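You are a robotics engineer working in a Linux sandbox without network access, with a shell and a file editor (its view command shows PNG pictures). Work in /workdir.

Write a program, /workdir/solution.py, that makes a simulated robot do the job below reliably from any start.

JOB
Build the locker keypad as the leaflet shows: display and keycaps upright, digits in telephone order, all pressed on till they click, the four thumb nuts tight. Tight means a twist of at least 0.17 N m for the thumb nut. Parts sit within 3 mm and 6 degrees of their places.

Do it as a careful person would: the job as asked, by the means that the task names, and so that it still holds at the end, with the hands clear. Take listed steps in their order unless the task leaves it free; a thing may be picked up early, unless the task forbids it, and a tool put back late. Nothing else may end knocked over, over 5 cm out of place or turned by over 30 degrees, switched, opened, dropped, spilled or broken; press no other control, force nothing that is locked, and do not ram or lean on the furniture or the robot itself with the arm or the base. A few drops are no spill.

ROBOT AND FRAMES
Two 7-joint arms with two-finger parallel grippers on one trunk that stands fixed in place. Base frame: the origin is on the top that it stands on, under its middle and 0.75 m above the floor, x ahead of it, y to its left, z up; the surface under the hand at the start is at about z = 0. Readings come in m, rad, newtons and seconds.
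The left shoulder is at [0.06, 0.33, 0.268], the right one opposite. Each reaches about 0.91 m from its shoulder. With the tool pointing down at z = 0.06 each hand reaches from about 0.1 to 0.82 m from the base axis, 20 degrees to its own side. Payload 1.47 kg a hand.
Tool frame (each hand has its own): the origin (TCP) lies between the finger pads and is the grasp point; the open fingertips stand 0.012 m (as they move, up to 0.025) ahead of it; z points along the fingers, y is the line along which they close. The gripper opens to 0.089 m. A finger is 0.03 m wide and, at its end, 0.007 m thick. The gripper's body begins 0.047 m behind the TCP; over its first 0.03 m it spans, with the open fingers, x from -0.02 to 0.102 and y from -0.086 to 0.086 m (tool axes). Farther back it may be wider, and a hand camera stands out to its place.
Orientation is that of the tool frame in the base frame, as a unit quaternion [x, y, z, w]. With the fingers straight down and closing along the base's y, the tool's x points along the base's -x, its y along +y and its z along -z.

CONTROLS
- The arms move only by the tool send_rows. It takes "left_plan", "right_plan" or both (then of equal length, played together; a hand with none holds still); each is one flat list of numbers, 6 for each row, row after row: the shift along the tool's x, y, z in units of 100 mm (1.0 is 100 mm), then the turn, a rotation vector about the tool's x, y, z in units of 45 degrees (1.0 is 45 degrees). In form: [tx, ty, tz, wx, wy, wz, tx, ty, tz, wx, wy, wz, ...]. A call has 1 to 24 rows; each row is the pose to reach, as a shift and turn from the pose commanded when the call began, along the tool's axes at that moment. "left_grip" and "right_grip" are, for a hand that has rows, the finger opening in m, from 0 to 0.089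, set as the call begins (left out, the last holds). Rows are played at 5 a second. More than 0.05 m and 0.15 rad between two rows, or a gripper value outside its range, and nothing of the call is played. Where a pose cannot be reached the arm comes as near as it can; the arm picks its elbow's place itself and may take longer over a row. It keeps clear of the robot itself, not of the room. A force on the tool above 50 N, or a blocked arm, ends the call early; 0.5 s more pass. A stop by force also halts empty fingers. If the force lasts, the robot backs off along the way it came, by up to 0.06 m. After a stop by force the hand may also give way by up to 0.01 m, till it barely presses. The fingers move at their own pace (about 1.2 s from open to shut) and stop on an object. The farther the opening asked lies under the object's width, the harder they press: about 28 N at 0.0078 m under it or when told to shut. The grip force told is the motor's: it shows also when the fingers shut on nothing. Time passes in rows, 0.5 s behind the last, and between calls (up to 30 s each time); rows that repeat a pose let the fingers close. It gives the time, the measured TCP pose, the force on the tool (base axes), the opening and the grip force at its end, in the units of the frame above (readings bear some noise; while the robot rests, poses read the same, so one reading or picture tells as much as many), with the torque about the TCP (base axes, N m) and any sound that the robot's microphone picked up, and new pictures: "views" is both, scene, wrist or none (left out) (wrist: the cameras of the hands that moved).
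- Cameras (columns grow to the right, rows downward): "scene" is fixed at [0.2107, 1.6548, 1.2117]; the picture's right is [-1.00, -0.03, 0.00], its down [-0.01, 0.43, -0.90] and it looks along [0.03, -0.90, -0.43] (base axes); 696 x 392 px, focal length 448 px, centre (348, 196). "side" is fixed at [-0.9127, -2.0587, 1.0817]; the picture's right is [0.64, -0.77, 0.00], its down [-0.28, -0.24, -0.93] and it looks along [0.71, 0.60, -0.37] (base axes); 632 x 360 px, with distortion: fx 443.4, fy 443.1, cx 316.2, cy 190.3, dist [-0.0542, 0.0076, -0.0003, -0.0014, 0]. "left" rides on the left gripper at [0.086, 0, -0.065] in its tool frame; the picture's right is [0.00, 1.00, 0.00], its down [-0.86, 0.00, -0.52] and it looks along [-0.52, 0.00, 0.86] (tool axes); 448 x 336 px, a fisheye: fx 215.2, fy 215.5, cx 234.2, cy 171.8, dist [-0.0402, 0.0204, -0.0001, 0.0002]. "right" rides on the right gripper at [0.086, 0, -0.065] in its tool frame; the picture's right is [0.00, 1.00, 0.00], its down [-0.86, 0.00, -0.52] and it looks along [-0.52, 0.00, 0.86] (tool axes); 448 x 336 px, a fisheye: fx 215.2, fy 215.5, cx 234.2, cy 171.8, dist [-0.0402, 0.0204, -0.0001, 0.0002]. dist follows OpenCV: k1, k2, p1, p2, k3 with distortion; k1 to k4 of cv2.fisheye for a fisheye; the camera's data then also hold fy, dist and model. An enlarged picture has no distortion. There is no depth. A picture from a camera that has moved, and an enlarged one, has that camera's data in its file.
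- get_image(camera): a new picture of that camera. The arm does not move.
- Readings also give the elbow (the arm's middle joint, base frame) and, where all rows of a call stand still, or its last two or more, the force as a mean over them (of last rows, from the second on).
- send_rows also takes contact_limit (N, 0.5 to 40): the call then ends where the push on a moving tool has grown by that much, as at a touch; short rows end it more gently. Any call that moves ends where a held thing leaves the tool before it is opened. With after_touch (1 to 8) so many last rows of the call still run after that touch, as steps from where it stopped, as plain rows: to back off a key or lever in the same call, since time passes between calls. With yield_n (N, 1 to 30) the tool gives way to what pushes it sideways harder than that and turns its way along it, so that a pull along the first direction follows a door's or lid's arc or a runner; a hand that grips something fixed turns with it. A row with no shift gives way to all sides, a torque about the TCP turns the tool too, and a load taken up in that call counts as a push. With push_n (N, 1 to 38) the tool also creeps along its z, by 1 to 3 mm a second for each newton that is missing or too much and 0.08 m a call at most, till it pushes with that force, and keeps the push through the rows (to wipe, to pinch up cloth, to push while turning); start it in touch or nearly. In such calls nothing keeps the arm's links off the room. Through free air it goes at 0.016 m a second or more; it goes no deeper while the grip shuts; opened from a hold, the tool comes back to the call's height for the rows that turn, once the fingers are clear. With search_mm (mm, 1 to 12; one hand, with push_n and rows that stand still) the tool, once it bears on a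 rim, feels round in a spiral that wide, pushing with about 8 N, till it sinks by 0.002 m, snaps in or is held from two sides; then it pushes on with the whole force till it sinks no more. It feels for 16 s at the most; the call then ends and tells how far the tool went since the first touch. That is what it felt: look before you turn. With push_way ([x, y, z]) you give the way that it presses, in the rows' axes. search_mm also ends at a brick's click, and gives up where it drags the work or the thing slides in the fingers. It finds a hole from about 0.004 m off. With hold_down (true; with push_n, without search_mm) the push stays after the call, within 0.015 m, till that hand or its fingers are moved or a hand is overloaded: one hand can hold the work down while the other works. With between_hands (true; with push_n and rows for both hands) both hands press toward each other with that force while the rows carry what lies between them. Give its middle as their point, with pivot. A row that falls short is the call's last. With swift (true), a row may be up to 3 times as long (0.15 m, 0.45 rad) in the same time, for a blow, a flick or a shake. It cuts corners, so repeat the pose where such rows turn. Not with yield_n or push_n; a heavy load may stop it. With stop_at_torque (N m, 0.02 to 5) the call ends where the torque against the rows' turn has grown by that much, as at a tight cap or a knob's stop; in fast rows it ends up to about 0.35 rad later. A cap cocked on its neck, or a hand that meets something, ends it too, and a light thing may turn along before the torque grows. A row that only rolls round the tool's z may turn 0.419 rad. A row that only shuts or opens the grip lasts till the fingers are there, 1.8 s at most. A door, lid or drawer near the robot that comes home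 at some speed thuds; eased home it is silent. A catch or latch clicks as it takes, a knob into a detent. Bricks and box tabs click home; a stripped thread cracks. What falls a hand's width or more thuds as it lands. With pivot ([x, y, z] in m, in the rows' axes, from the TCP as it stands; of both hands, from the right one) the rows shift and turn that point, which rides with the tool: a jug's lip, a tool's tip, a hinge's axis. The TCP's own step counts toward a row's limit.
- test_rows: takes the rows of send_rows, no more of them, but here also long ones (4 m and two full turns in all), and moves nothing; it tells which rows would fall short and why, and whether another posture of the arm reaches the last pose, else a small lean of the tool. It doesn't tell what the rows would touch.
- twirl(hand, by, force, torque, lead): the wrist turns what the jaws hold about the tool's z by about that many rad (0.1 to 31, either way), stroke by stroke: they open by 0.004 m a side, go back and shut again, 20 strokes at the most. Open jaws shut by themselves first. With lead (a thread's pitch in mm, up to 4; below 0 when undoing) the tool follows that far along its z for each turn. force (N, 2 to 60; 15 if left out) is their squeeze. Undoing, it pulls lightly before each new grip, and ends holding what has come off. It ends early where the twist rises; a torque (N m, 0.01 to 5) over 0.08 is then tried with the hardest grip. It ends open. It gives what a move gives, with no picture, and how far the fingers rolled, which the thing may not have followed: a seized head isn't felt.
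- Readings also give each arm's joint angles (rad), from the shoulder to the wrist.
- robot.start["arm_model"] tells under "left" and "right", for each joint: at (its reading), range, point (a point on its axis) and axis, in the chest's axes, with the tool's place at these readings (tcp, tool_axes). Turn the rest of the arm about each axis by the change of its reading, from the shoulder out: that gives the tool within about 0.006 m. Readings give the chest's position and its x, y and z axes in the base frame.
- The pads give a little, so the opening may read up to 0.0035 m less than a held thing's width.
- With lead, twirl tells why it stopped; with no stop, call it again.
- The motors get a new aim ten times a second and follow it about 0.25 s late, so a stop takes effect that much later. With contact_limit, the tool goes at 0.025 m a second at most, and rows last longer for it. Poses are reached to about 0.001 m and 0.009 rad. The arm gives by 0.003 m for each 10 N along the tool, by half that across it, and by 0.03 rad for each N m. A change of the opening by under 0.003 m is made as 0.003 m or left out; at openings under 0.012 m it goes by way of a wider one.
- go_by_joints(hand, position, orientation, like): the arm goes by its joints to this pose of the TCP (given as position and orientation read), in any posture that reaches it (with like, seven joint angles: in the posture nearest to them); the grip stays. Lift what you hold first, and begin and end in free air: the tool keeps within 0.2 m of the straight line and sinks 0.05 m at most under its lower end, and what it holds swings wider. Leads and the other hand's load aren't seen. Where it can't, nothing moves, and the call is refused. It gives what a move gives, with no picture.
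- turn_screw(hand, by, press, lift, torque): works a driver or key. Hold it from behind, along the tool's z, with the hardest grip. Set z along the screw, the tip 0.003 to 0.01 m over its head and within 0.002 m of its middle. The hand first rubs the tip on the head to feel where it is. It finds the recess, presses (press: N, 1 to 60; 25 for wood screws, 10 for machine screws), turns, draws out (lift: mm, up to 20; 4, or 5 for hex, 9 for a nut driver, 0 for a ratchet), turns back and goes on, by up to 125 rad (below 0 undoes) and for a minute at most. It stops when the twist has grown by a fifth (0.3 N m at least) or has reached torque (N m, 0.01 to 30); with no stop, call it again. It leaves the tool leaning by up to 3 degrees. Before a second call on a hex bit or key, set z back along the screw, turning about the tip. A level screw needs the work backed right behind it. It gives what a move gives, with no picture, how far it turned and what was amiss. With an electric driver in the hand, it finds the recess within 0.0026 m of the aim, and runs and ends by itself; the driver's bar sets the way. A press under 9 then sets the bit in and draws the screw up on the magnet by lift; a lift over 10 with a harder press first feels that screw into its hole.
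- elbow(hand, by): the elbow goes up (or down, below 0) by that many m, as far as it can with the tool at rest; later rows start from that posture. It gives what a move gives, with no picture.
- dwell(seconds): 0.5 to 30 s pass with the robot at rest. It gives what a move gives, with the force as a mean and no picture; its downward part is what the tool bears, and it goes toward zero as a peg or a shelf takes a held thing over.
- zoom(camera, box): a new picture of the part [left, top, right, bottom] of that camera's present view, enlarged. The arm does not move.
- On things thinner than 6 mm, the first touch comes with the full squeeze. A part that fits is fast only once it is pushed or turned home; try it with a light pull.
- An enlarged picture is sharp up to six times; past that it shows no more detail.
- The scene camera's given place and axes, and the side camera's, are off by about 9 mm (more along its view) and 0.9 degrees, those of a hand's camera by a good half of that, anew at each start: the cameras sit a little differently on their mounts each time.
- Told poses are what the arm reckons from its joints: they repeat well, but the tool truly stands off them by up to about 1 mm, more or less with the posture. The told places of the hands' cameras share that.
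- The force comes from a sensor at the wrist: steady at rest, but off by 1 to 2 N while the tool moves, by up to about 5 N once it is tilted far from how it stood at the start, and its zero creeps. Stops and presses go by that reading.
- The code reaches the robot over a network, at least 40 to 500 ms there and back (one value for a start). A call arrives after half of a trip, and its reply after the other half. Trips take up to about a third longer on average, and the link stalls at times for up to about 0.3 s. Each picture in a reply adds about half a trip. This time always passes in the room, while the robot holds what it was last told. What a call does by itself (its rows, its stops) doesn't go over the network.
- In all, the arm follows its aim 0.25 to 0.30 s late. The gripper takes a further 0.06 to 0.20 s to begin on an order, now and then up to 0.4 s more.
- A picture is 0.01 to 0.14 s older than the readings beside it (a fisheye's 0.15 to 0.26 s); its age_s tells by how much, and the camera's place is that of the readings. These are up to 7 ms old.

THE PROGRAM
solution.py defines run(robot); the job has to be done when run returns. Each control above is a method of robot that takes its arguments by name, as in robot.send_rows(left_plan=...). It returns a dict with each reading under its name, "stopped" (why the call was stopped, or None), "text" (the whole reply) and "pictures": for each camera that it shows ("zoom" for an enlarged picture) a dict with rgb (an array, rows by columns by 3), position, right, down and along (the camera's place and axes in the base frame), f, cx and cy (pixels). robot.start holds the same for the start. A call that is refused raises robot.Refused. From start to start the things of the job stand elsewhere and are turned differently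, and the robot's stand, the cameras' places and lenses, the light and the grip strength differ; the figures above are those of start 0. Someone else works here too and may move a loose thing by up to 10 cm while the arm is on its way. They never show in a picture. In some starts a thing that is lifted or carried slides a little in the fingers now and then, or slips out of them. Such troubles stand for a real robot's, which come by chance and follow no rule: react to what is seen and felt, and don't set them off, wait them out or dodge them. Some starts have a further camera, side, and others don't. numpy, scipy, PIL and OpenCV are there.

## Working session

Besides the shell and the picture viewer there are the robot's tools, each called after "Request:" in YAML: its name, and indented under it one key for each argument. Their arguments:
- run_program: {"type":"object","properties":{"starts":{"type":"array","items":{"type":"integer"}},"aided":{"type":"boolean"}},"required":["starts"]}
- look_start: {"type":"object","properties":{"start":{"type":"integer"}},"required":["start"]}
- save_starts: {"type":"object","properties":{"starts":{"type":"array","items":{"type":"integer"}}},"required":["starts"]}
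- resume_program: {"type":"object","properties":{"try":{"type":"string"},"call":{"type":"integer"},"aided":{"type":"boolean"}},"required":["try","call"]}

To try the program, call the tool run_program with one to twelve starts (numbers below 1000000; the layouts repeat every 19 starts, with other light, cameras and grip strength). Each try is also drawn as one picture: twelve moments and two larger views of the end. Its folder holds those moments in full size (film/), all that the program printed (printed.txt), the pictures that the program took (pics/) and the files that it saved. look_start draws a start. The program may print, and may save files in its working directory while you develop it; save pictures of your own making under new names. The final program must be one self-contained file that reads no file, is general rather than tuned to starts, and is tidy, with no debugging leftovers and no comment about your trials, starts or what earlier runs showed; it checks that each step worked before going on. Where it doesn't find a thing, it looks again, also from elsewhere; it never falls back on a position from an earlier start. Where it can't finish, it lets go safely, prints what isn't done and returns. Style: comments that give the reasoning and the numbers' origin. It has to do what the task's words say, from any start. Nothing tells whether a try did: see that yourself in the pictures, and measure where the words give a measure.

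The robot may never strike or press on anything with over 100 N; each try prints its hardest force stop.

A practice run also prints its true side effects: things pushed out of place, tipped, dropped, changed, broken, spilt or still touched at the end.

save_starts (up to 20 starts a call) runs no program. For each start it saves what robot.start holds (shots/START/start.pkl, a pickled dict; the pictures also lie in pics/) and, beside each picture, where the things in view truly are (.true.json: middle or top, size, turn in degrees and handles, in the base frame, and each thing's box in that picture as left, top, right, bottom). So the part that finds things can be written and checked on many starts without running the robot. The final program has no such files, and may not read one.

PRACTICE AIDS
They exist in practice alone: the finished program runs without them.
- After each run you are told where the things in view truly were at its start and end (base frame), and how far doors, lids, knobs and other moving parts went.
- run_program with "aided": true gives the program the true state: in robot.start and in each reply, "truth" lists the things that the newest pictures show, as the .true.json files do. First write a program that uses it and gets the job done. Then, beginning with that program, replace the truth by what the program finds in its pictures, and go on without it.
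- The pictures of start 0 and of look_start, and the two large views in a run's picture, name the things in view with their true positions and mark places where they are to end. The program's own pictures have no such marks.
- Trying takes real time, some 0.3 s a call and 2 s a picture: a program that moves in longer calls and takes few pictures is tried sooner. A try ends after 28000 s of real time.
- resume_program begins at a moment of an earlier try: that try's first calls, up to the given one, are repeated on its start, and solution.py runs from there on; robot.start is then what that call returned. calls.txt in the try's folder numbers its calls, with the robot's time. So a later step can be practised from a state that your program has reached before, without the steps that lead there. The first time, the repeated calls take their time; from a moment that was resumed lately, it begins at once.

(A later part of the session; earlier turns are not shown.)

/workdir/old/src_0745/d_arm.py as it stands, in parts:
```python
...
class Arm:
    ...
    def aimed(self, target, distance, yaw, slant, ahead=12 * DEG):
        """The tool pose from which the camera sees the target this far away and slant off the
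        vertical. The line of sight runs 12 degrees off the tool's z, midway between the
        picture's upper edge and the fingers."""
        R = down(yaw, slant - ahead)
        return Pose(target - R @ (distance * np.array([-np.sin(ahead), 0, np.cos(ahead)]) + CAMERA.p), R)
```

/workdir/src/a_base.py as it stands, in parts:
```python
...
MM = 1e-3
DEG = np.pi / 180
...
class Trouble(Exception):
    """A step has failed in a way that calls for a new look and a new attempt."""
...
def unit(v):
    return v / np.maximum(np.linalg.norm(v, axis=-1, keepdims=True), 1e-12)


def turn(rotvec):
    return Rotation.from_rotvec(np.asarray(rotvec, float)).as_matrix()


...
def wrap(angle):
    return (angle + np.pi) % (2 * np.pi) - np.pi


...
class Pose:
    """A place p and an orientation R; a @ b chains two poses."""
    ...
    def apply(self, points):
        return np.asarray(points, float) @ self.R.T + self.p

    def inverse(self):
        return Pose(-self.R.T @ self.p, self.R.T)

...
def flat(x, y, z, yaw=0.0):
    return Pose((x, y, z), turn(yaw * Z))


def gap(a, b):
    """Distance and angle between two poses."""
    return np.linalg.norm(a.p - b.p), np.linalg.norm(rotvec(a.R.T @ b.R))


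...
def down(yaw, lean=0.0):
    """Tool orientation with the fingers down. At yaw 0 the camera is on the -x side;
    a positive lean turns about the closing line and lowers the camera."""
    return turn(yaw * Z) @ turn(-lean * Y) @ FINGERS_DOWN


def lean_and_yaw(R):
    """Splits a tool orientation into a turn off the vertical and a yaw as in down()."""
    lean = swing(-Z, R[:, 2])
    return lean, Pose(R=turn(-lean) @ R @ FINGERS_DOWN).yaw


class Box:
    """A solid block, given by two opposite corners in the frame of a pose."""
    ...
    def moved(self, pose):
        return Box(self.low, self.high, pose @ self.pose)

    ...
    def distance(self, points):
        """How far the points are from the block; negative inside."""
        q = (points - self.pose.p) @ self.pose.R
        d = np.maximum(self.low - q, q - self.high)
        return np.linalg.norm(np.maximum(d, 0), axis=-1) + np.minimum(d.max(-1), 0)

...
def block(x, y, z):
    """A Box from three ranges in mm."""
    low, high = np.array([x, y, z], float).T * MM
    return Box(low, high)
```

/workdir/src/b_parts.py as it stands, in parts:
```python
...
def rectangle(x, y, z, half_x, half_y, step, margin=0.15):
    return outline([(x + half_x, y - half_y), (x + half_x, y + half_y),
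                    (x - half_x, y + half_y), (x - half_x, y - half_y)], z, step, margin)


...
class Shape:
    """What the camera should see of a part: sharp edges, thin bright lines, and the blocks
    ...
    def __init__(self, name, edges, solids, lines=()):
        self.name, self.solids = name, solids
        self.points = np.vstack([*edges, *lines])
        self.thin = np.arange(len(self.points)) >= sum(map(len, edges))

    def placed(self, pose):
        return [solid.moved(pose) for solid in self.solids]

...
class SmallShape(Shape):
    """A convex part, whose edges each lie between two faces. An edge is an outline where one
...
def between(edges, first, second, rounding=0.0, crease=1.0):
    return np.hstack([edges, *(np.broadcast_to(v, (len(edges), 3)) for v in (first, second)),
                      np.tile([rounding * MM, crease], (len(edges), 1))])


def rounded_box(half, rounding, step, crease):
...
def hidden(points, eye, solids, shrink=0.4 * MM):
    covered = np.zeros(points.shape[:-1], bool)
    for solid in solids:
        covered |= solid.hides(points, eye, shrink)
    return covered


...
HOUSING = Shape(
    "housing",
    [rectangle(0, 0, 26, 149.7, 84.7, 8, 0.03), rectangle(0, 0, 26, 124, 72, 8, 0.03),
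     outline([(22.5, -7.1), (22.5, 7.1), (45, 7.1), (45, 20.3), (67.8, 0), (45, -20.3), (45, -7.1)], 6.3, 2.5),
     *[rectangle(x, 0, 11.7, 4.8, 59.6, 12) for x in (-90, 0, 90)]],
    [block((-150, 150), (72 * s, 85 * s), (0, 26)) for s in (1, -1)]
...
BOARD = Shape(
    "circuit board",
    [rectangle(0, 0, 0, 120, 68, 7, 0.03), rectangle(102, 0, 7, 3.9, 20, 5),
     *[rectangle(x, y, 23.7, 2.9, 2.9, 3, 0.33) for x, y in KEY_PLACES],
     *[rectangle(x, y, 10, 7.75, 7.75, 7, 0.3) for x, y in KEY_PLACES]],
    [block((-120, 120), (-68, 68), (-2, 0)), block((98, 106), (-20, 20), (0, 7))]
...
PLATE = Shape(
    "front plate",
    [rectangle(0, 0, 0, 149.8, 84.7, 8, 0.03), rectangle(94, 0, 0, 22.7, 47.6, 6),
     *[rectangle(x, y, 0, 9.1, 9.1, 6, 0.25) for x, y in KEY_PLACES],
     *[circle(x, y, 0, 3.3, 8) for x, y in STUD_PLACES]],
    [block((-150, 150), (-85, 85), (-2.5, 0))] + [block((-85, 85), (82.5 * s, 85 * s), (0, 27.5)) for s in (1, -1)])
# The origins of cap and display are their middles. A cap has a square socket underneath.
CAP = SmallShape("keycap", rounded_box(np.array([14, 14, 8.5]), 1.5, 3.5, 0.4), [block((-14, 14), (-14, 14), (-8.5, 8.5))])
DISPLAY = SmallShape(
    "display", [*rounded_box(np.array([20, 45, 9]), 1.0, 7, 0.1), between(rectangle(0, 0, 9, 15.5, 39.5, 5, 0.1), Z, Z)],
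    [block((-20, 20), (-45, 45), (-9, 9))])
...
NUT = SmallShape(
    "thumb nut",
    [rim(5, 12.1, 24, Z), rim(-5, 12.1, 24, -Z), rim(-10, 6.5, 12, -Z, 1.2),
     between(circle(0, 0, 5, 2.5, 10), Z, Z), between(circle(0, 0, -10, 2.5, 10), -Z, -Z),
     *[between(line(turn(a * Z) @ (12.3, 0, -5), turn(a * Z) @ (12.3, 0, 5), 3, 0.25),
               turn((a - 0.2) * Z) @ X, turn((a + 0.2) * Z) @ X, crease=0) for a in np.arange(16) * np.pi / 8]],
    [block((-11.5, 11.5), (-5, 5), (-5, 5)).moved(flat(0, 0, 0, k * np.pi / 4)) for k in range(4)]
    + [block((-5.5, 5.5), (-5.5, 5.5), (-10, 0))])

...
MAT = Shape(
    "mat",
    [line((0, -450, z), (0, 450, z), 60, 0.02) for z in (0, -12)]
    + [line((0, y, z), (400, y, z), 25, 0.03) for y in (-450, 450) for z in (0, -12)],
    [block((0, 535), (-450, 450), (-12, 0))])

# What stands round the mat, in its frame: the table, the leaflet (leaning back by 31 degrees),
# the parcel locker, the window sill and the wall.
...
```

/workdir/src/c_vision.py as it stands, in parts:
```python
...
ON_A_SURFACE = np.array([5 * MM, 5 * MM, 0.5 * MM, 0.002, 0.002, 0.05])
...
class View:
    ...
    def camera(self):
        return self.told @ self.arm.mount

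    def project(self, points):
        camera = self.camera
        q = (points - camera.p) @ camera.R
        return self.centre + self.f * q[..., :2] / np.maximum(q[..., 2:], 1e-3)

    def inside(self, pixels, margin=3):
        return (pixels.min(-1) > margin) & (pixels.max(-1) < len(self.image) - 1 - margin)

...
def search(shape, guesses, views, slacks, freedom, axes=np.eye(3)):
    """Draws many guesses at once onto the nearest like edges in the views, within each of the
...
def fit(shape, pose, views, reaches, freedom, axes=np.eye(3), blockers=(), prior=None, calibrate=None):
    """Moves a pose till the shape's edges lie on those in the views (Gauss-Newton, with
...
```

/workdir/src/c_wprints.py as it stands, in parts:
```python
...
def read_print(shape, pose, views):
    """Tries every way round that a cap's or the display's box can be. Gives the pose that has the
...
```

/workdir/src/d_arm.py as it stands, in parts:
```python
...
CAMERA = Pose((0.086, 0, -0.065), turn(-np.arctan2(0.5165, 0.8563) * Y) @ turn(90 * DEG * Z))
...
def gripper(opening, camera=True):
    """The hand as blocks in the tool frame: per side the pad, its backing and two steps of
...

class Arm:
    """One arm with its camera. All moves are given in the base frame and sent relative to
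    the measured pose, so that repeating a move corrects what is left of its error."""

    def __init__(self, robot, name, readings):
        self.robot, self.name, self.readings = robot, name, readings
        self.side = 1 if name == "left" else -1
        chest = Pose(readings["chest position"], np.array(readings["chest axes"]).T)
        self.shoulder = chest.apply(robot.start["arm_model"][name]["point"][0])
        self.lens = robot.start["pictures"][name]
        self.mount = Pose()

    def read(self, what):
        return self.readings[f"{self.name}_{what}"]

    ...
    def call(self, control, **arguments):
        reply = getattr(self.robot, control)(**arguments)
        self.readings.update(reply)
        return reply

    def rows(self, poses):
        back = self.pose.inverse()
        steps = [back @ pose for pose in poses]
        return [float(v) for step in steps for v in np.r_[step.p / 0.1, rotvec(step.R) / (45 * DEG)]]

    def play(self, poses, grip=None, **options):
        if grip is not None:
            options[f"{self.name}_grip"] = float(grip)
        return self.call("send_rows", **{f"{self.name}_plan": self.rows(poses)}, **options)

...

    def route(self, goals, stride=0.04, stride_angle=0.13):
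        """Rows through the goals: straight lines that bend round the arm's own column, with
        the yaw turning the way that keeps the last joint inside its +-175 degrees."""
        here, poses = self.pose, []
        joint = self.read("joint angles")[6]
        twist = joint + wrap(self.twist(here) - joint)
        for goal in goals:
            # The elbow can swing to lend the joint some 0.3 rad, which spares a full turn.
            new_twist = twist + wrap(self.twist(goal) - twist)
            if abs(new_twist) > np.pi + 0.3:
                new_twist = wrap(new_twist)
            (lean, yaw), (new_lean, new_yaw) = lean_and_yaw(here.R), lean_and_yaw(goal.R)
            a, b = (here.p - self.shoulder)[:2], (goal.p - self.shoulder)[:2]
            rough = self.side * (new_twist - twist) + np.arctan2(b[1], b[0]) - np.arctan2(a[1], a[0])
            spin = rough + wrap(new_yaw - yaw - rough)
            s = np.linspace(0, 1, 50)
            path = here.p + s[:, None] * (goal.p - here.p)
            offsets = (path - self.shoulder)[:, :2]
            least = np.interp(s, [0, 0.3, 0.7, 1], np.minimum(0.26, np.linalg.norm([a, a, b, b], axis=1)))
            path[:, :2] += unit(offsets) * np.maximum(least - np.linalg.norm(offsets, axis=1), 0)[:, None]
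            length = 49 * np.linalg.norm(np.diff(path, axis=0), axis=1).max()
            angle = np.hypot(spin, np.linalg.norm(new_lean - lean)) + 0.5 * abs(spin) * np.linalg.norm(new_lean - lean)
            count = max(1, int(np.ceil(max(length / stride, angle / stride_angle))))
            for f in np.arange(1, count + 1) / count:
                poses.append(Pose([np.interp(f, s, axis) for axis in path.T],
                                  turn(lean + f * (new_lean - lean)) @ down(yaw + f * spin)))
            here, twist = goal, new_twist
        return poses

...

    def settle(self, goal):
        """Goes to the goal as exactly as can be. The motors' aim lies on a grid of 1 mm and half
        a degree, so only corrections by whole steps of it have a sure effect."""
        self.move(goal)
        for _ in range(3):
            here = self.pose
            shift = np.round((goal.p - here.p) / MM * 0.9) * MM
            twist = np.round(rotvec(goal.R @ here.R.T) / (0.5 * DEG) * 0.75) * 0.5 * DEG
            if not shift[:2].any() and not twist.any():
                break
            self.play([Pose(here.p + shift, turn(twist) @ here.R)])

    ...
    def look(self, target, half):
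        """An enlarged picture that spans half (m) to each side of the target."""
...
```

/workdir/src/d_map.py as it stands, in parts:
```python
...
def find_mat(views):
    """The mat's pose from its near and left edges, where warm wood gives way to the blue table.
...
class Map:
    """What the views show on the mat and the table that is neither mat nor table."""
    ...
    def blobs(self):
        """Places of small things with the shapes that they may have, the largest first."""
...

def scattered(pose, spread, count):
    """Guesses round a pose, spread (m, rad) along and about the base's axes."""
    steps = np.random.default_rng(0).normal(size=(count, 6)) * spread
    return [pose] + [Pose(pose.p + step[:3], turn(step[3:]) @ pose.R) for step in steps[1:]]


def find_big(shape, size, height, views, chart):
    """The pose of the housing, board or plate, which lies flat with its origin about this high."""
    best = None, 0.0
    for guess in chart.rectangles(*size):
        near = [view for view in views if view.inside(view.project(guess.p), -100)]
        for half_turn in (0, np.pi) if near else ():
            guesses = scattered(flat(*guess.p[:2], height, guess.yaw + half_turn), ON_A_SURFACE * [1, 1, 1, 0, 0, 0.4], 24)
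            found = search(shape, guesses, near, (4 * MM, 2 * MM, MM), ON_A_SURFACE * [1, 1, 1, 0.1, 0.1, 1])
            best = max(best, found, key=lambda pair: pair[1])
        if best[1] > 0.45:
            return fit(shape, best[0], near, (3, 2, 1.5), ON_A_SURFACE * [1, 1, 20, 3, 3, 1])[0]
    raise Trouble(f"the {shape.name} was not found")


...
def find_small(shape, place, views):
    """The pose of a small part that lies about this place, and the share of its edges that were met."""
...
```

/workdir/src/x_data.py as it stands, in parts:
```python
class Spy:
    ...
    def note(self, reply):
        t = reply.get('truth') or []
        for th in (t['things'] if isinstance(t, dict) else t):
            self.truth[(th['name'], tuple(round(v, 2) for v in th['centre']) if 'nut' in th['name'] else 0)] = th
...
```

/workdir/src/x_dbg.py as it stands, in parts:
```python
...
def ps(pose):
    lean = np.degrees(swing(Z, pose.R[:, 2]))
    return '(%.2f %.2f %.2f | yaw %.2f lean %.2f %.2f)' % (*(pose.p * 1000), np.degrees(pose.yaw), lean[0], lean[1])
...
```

View /workdir/v/m.png

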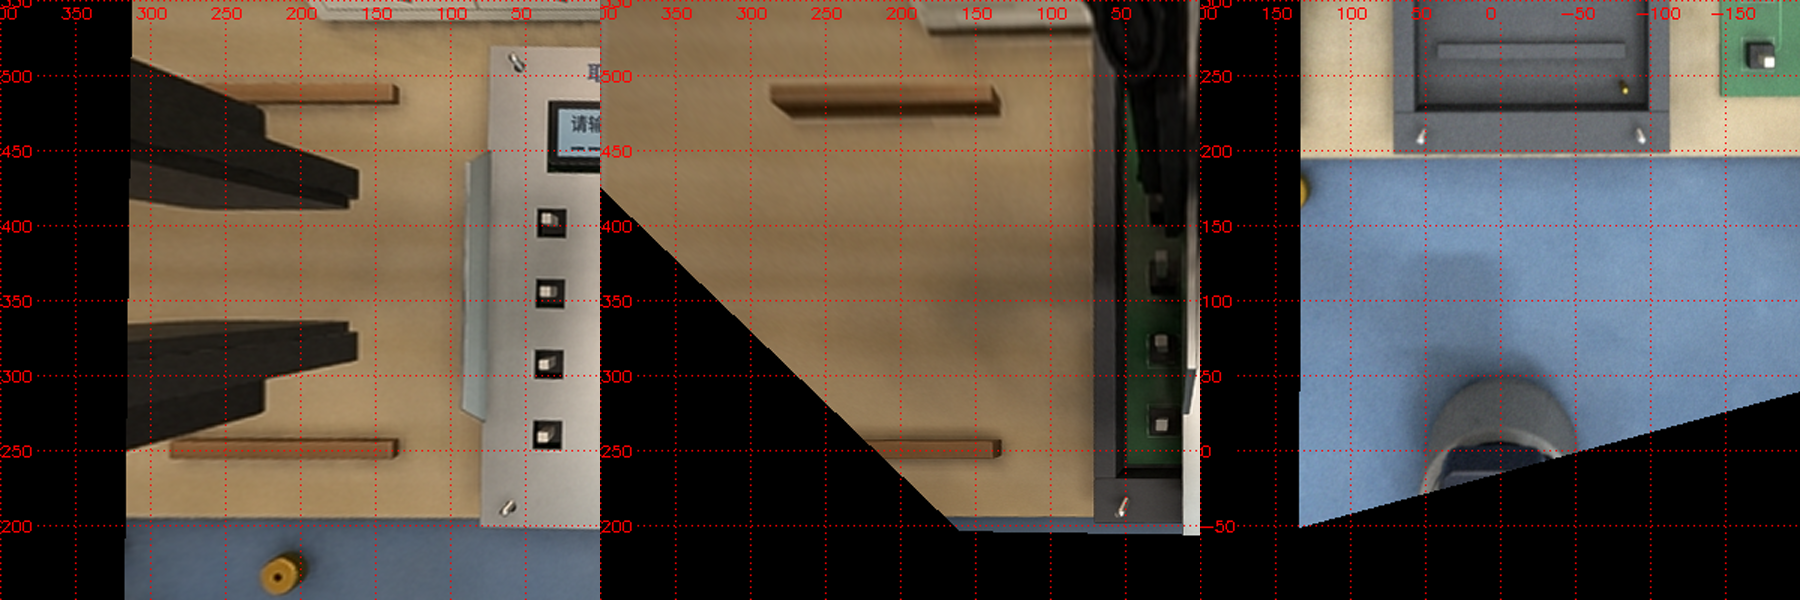

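```bash
cd /workdir && python3 - <<'E'
s=open('src/a_base.py').read()
s+='''

def disc(radius, z):
    """Four blocks that together are nearly round (mm)."""
    return [block(radius * np.array([-0.92, 0.92]), radius * np.array([-0.39, 0.39]), z).moved(flat(0, 0, 0, k * np.pi / 4))
            for k in range(4)]
'''
open('src/a_base.py','w').write(s)

s=open('src/b_parts.py').read()
s=s.replace('''    [block((-11.5, 11.5), (-5, 5), (-5, 5)).moved(flat(0, 0, 0, k * np.pi / 4)) for k in range(4)]
    + [block((-5.5, 5.5), (-5.5, 5.5), (-10, 0))])''','''    disc(12.4, (-5, 5)) + [block((-5, 5), (-5, 5), (-10, 0))])''')
s=s.replace('''CAP = SmallShape("keycap", rounded_box(np.array([14, 14, 8.5]), 1.5, 3.5, 0.4), [block((-14, 14), (-14, 14), (-8.5, 8.5))])
''','''CAP = SmallShape("keycap", rounded_box(np.array([14, 14, 8.5]), 1.5, 3.5, 0.4), [block((-14, 14), (-14, 14), (-8.5, 8.5))])
UNDERLINED_CAP = SmallShape("keycap", [CAP.table, between(rectangle(-9.7, 0, 8.5, 0.85, 7.1, 2, 0.3), Z, Z)], CAP.solids)
''')
s=s.replace('''        self.name, self.solids = name, solids
        self.points, self.first, self.second, self.rounding, self.crease = np.split(np.vstack(edges), [6, 9, 12, 13], 1)''','''        self.name, self.solids, self.table = name, solids, np.vstack(edges)
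        self.points, self.first, self.second, self.rounding, self.crease = np.split(self.table, [6, 9, 12, 13], 1)''')
a=s.index('# What stands round the mat')
s=s[:a]+'''# What is fixed, in the mat's frame: the table, the battens under the plate, the leaflet (leaning
# back by 31 degrees), the parcel locker, the window sill and the wall.
FLOORS = [*MAT.solids, block((-250, 545), (-605, 605), (-50, -12))]
ROOM = [block((43, 56), (157, 311), (0, 8)), block((281, 294), (157, 311), (0, 8)),
        block((0, 150), (-213, 213), (0, 330)).moved(Pose((0.329, 0, 0), turn(31.2 * DEG * Y))),
        block((85, 600), (-1500, -635), (-700, 1000)), block((450, 600), (-400, 800), (330, 450)),
        block((545, 700), (-1500, 1500), (-700, 1500))]
MAT_TOP = 0.012
'''
open('src/b_parts.py','w').write(s)

s=open('src/c_vision.py').read()
s+='''

def scattered(pose, spread, count, axes=np.eye(3)):
    """The pose and guesses round it, spread (m, rad) along and about the axes."""
    steps = np.random.default_rng(0).normal(size=(count, 2, 3)) * np.reshape(spread, (2, 3)) @ axes.T
    return [pose] + [Pose(pose.p + shift, turn(twist) @ pose.R) for shift, twist in steps[1:]]


def locate(shape, pose, views, freedom, axes=np.eye(3), blockers=()):
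    """Finds a shape that is expected about a pose; gives its pose and the share of its edges found."""
    near = search(shape, scattered(pose, 0.6 * freedom, 24, axes), views, (2.5 * MM, 1.2 * MM, 0.6 * MM), freedom, axes)[0]
    return fit(shape, near, views, (4, 2.5, 1.5), freedom, axes, blockers, pose)
'''
open('src/c_vision.py','w').write(s)

s=open('src/d_map.py').read()
a=s.index('def scattered'); b=s.index('def find_big')
s=s[:a]+s[b:]
open('src/d_map.py','w').write(s)

s=open('src/d_arm.py').read()
s=s.replace('''        self.mount = Pose()
''','''        self.mount = Pose()
        self.held, self.hold = None, Pose()  # the part in the fingers and its pose in the tool frame
''')
a=s.index('    def route'); b=s.index('    def settle')
s=s[:a]+'''    def ease(self, pose):
        """How well the arm reaches a pose, by the wrist's distance from the column (the wrist is
        247 mm behind the TCP): 1 for sure, 0 perhaps, -1 not at all."""
        out = np.linalg.norm((pose.apply(-0.247 * Z) - self.shoulder)[:2])
        if not 0.165 < out < 0.72:
            return -1
        return int(0.24 < out < 0.62 and pose.R[2, 2] < -0.9 and pose.p[2] < 0.3)

    def effort(self, pose):
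        """About how many seconds it takes to get to a pose; dear near the last joint's limit."""
        twist = self.twist(pose)
        spin = abs(twist - self.read("joint angles")[6])
        return max(np.linalg.norm(pose.p - self.pose.p) / 0.2, spin / 0.65) + 30 * max(abs(twist) - 2.6, 0)

    def reaches(self, poses):
        """Whether the arm can follow these poses; the robot is asked where that is in doubt."""
        ease = min(map(self.ease, poses))
        if ease:
            return ease > 0
        some = [poses[round(k)] for k in np.linspace(0, len(poses) - 1, min(len(poses), 8))]
        return "short" not in self.robot.test_rows(**{f"{self.name}_plan": self.rows(some)})["text"]

    def route(self, goals, stride=0.04, stride_angle=0.13):
        """Rows through the goals: straight lines for the hand (or what it holds) that bend round the
        arm's own column, with the yaw turning the way that keeps the last joint inside its +-175 degrees."""
        here, poses = self.pose, []
        joint = self.read("joint angles")[6]
        twist = joint + wrap(self.twist(here) - joint)
        pivot = self.hold.p * [1, 1, 0]
        for goal in goals:
            # The elbow can swing to lend the joint some 0.3 rad, which spares a full turn.
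            new_twist = twist + wrap(self.twist(goal) - twist)
            if abs(new_twist) > np.pi + 0.3:
                new_twist = wrap(new_twist)
            (lean, yaw), (new_lean, new_yaw) = lean_and_yaw(here.R), lean_and_yaw(goal.R)
            a, b = (here.p - self.shoulder)[:2], (goal.p - self.shoulder)[:2]
            rough = self.side * (new_twist - twist) + np.arctan2(b[1], b[0]) - np.arctan2(a[1], a[0])
            spin = rough + wrap(new_yaw - yaw - rough)
            s = np.linspace(0, 1, 50)
            path = np.linspace(here.apply(pivot), goal.apply(pivot), 50)
            offsets = (path - self.shoulder)[:, :2]
            least = np.interp(s, [0, 0.3, 0.7, 1], np.minimum(0.26, np.linalg.norm(offsets[[0, 0, -1, -1]], axis=1)))
            path[:, :2] += unit(offsets) * np.maximum(least - np.linalg.norm(offsets, axis=1), 0)[:, None]
            angle = np.hypot(spin, np.linalg.norm(new_lean - lean)) + 0.5 * abs(spin) * np.linalg.norm(new_lean - lean)
            length = 49 * np.linalg.norm(np.diff(path, axis=0), axis=1).max() + angle * np.linalg.norm(pivot)
            count = max(1, int(np.ceil(max(length / stride, angle / stride_angle))))
            for f in np.arange(1, count + 1) / count:
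                R = turn(lean + f * (new_lean - lean)) @ down(yaw + f * spin)
                poses.append(Pose([np.interp(f, s, axis) for axis in path.T] - R @ pivot, R))
            here, twist = goal, new_twist
        return poses

    def move(self, *goals, grip=None, stride=0.04):
        """Goes through the goals in free air. The last pose is held for two more rows, as the
        arm lags by 0.3 s and a picture shows what was up to 0.26 s ago."""
        poses = self.route(goals, stride)
        poses += poses[-1:] * 2
        for first in range(0, len(poses), 24):
            reply = self.play(poses[first:first + 24], grip)
            if reply["stopped"]:
                raise Trouble(f"the {self.name} arm was {reply['stopped']}")
            if gap(self.pose, poses[first:first + 24][-1])[0] > 0.012:
                raise Trouble(f"the {self.name} arm fell short of its aim")

    def feel(self, goal, limit, stride):
        """Goes to the goal, unless it meets something with this force (N) first."""
        poses = self.route([goal], stride)
        for first in range(0, len(poses), 24):
            reply = self.play(poses[first:first + 24], contact_limit=limit)
            if reply["stopped"]:
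                break
        return reply

'''+s[b:]
s=s.replace('''        reply = getattr(self.robot, control)(**arguments)
        self.readings.update(reply)
''','''        reply = getattr(self.robot, control)(**arguments)
        self.readings.update(reply)
        self.snaps += "snap" in str(reply.get("heard"))
''').replace('''        self.mount = Pose()
''','''        self.mount, self.snaps = Pose(), 0
''')
open('src/d_arm.py','w').write(s)
E
cat > src/e_bench.py <<'E'


# ---------------------------------------------------------------- moving among the things

@functools.cache
def hand_points(opening_mm):
    """Points on the hand, each with the room it needs: the fingers' shape is known to
    1 mm, the rest only roughly."""
    solids = gripper(opening_mm * MM)
    skins = [(solid.skin(5 * MM), 0) if solid.high[2] > 0 else (solid.skin(16 * MM), 4 * MM) for solid in solids]
    return np.vstack([np.c_[skin, np.full(len(skin), room)] for skin, room in skins])


def clearance(poses, points, solids):
    """The least room, up to 30 mm, that points (tool frame, as in hand_points) keep from the solids."""
    places = np.vstack([pose.apply(points[:, :3]) for pose in poses])
    room = np.tile(points[:, 3], len(poses))
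    low, high = places.min(0) - 0.03, places.max(0) + 0.03
    least = 0.03
    for solid in solids:
        corners = solid.corners()
        if (corners.max(0) > low).all() and (corners.min(0) < high).all():
            near = places[:, 2] < corners[:, 2].max() + 0.03
            least = (solid.distance(places[near]) - room[near]).min(initial=least)
    return least


class Part:
    """A part of the keypad. One that was only seen from afar is rough: its place may be 5 mm off."""

    def __init__(self, shape, pose, rough=False):
        self.shape, self.pose, self.rough = shape, pose, rough
        self.label, self.seat = None, None

    def solids(self):
        if not self.rough:
            return self.shape.placed(self.pose)
        half = self.shape.solids[0].high[:2] + 5 * MM if self.shape is DISPLAY else (0.018, 0.018)
        return [Box((*half, 0), (-half[0], -half[1], 0.032), flat(*self.pose.p[:2], 0, self.pose.yaw))]

    @property
    def outline(self):
        return UNDERLINED_CAP if self.shape is CAP and self.label else self.shape


class Bench:
    """What is known of the table, and the ways of the hands among the things on it."""

    # The big parts' outlines, and the heights of their origins as they are laid out.
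    BIG = {PLATE: ((0.3, 0.17), 0.0225), BOARD: ((0.24, 0.136), 0.014), HOUSING: ((0.3, 0.17), MAT_TOP)}

    def __init__(self, robot):
        readings = dict(robot.start)
        self.left, self.right = self.arms = [Arm(robot, name, readings) for name in ("left", "right")]
        self.mat, self.stale, self.calibrated = None, True, False
        self.loose, self.fitted = [], []  # the first of the fitted is the housing itself
        # The arms' columns, and the camera pole with its foot.
        self.own = [solid.moved(Pose(arm.shoulder * [1, 1, 0])) for arm in self.arms for solid in disc(72, (0, 330))]
        self.own += [block((-50, 50), (-50, 50), (0, 60)), block((-100, 30), (-35, 35), (0, 900))]

    def solids(self, without=None, floors=True):
        fixed = [solid.moved(self.mat) for solid in ROOM + FLOORS * floors] + self.own
        return fixed + [solid for part in self.loose + self.fitted if part is not without for solid in part.solids()]

    def load(self, arm, opening=None):
        """Points on the hand and on what it holds."""
        points = [hand_points(round((opening or arm.opening) / MM))]
        if arm.held:
            skin = np.vstack([solid.skin(8 * MM) for solid in arm.held.shape.placed(arm.hold)])
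            points.append(np.c_[skin, np.zeros(len(skin))])
        return np.vstack(points)

    def way(self, arm, goal, then=()):
        """Goals that lead to this one through free air: straight, or over higher and higher corners."""
        here, points, solids = arm.pose, self.load(arm), self.solids()
        need = min(0.012, clearance([here, goal], points, solids)) - 1.5 * MM
        asked = 0
        for lift in (None, 0, 0.04, 0.09, 0.15):
            height = max(here.p[2], goal.p[2]) + (lift or 0)
            start, end = (Pose((*pose.p[:2], height), pose.R) for pose in (here, goal))
            inward = [Pose((np.clip(pose.p[0], 0.3, 0.42), *pose.p[1:]), pose.R) for pose in (start, end)]
            for corners in [[]] if lift is None else [[start, end], [start, *inward, end]]:
                goals = [*corners, goal]
                if clearance(arm.route(goals, 0.015), points, solids) > need:
                    if arm.reaches(arm.route([*goals, *then])):
                        return goals
                    asked += 1
                    if asked == 3:
                        return None

    def go(self, arm, goals, grip=None):
        if not goals:
            raise Trouble(f"the {arm.name} arm has no free way")
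        arm.move(*goals, grip=grip, stride=0.03 if arm.held else 0.04)
        # The elbow drifts sideways; off the upright plane through the wrist, it goes back up.
        ahead = unit((arm.pose.apply(-0.247 * Z) - arm.shoulder) * [1, 1, 0])
        if abs(np.cross(ahead, arm.read("elbow") - arm.shoulder)[2]) > 0.12:
            arm.call("elbow", hand=arm.name, by=0.15)

    def travel(self, arm, goal, grip=None):
        self.go(arm, self.way(arm, goal), grip)

    def park(self, arm):
        """Over its own end of the mat, out of the other arm's way and out of its pictures."""
        goal = Pose(self.mat.apply((0.14, arm.side * 0.46, 0.27)), down(arm.side * 90 * DEG))
        if gap(arm.pose, goal)[0] > 0.03:
            self.travel(arm, goal, grip=0.04)

    def use(self, arm):
        self.park(self.left if arm is self.right else self.right)
        return arm

    def view(self, arm, target, half, distance=0.19, earlier=()):
        """A picture of the target from a new side, 30 degrees or more from the earlier views."""
        options, yaw = [], lean_and_yaw(arm.pose.R)[1]
        for spin, lean, (ahead, aside), far in itertools.product(
                range(0, 360, 30), (0, -15, 20, 40), ((10, -21), (10, 21), (28, 0), (-6, 0)), (1, 1.3)):
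            pose = aimed(target, distance * far, down(yaw + spin * DEG, lean * DEG), ahead * DEG, aside * DEG)
            toward = unit(pose.apply(CAMERA.p) - target)
            if toward[2] > 0.75 and all(toward @ unit(view.camera.p - target) < 0.866 for view in earlier) and arm.ease(pose) >= 0:
                options.append((arm.effort(pose) + abs(lean) / 15 + 4 * far - 2 * arm.ease(pose) - 3 * toward[2], pose))
        points, solids = self.load(arm), self.solids()
        tall = [solid for solid in solids if solid.distance(target) > 5 * MM]
        free = (pose for _, pose in sorted(options, key=lambda option: option[0])
                if clearance([pose], points, solids) > 0.012 and not hidden(target, pose.apply(CAMERA.p), tall))
        self.go(arm, next(filter(None, (self.way(arm, pose) for pose in itertools.islice(free, 8))), None))
        return arm.look(target, half)

    # ------------------------------------------------------------ finding the things

    def overlook(self, arm, y, half=0.16):
        """Two pictures from 0.45 m above that span the table's depth at this y."""
        pose = aimed(np.array([0.37, y, 0.01]), 0.45, down(arm.side * 90 * DEG, -12 * DEG), 12 * DEG, 0)
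        arm.move(Pose((*arm.pose.p[:2], max(arm.pose.p[2], 0.25)), arm.pose.R), pose, grip=0.04)
        return [arm.look(np.array([x, y - 0.04 * (arm is self.right), 0.01]), half) for x in (0.25, 0.49)]

    def survey(self):
        """Looks over the whole table and finds all parts anew."""
        if self.mat is None:
            views = self.overlook(self.left, 0.58) + self.overlook(self.left, 0.34)
            self.mat = find_mat(views)
        views = {}
        for arm, stations in ((self.left, (0.44, 0.15)), (self.right, (-0.39, -0.1))):
            self.use(arm)
            views[arm] = [view for y in stations for view in self.overlook(arm, self.mat.p[1] + y)]
        if not self.calibrated:
            self.calibrate(self.right, BOARD, views[self.right])
            self.calibrate(self.left, PLATE, views[self.left])
            self.calibrated = True
        views = views[self.left] + views[self.right]
        self.mat = fit(MAT, self.mat, views, (4, 2, 1.5), ON_A_SURFACE)[0]
        self.loose = []
        chart = self.chart(views, [])
        if self.fitted:
            self.shift_keypad(find_big(self.keypad(), *self.BIG[HOUSING], views, chart))
        else:
            self.fitted = [Part(HOUSING, find_big(HOUSING, *self.BIG[HOUSING], views, chart))]
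        for shape in (BOARD, PLATE):
            if not self.has(shape):
                self.loose.append(Part(shape, find_big(shape, *self.BIG[shape], views, chart)))
        for place, shapes in self.chart(views, self.loose + self.fitted).blobs():
            near = [view for view in views if view.inside(view.project(place), 15)]
            if near and all(solid.distance(place) > 3 * MM for part in self.loose for solid in part.solids()):
                pose, share, shape = max(((*find_small(shape, place, near), shape) for shape in shapes), key=lambda f: f[1])
                if share > (0.5 if shape is DISPLAY else 0.3):
                    self.loose.append(Part(shape, flat(*(pose.p if shape is DISPLAY else place)[:2], 0.016, pose.yaw), True))
        self.stale = False

    def chart(self, views, parts):
        hiding = [solid.moved(self.mat) for solid in ROOM] + self.own + [solid for part in parts for solid in part.solids()]
        return Map(views, self.mat, hiding)

    def calibrate(self, arm, shape, views):
        size, height = self.BIG[shape]
        pose = find_big(shape, size, height, views, self.chart(views, []))
        self.use(arm)
        round_about = []
        for yaw, slant in ((30, 30), (90, 0), (150, 15), (215, 25), (270, 30)):
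            goals = self.way(arm, aimed(pose.p, 0.28, down(arm.side * yaw * DEG, (slant - 12) * DEG), 12 * DEG, 0))
            if goals:
                self.go(arm, goals)
                round_about.append(arm.look(pose.p, 0.56 * size[0]))
        calibrate(arm, shape, pose, height, round_about, views)

    def has(self, shape):
        return next((part for part in self.fitted if part.shape is shape), None)

    def keypad(self):
        """The housing with all that is fitted to it as one shape; the small parts only hide edges."""
        edges, lines, solids = [], [], []
        for part in self.fitted:
            pose = self.fitted[0].pose.inverse() @ part.pose
            solids += part.shape.placed(pose)
            if part.shape in self.BIG:
                points = np.c_[pose.apply(part.shape.points[:, :3]), part.shape.points[:, 3:] @ pose.R.T]
                edges.append(points[~part.shape.thin])
                lines.append(points[part.shape.thin])
        return Shape("keypad", edges, solids, lines)

    def shift_keypad(self, pose):
        shift = pose @ self.fitted[0].pose.inverse()
        for part in self.fitted:
            part.pose = shift @ part.pose

    def find_keypad(self, views, blockers=()):
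        """Finds the keypad where it was last seen, give or take the few mm that a push drags it."""
        pose, share = locate(self.keypad(), self.fitted[0].pose, views, ON_A_SURFACE * [1, 1, 1, 0.5, 0.5, 0.4], blockers=blockers)
        log('keypad', ps(pose), round(share, 2)); note(views, self.keypad(), pose, 'keypad')
        if share < 0.5:
            raise Trouble("the keypad is not where it was")
        self.shift_keypad(pose)

    def examine(self, arm, part):
        """Looks at a part from two sides or more, to know just how it lies and what it is."""
        if part.shape in self.BIG:
            views = [self.view(arm, part.pose.p, 0.17, 0.26)]
            pose, share = locate(part.shape, part.pose, views, ON_A_SURFACE)
            log('big', ps(pose), round(share, 2))
            if share < 0.55:
                raise Trouble(f"the {part.shape.name} is not where it was")
            part.pose = pose
            return views
        views, place = [], part.pose.p
        while len(views) < 4:
            views.append(self.view(arm, place, 0.075, earlier=views))
            if len(views) < 2:
                continue
            pose, share = find_small(part.shape, place, views)
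            log('examine', part.shape.name, ps(pose), round(share, 2), len(views))
            if share < 0.45:
                note(views, part.shape, pose, 'missed')
                if len(views) == 3:
                    break
                continue
            label, likeness = None, 1.0
            if part.shape is not NUT:
                pose, label, likeness = read_print(part.shape, pose, views)
                log('   read', label, round(likeness, 2), ps(pose))
            if likeness < (0.75 if part.shape is CAP else 0.3) and len(views) < 4:
                continue
            if likeness < (0.6 if part.shape is CAP else 0.2):
                # No print on the large face that is best seen, so that is the underside.
                facing = max((unit(view.camera.p - pose.p) @ pose.R[:, 2] for view in views), key=abs)
                pose, label = pose @ Pose(R=turn(np.pi * X * (facing > 0))), None
            part.pose, part.label, part.rough = pose, label, False
            note(views, part.outline, pose, 'examine')
            for other in self.loose:
                if other.rough and all(view.inside(view.project(other.pose.p), 50) for view in views[:2]):
                    pose, share = find_small(other.shape, other.pose.p, views)
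                    if share > 0.5:
                        other.pose, other.rough = pose, False
            return views
        raise Trouble(f"the {part.shape.name} is not where it was")
E
python3 - <<'E'
s=open('/workdir/src/d_arm.py').read()
s=s.replace('''class Arm:''','''def aimed(target, distance, R, ahead, aside):
    """The tool's pose that has the target this far from the camera, at these angles off the tool's z."""
    return Pose(target - R @ (CAMERA.p + distance * unit(np.array([-np.tan(ahead), np.tan(aside), 1]))), R)


class Arm:''')
open('/workdir/src/d_arm.py','w').write(s)
E
```

```text
(no output)
```

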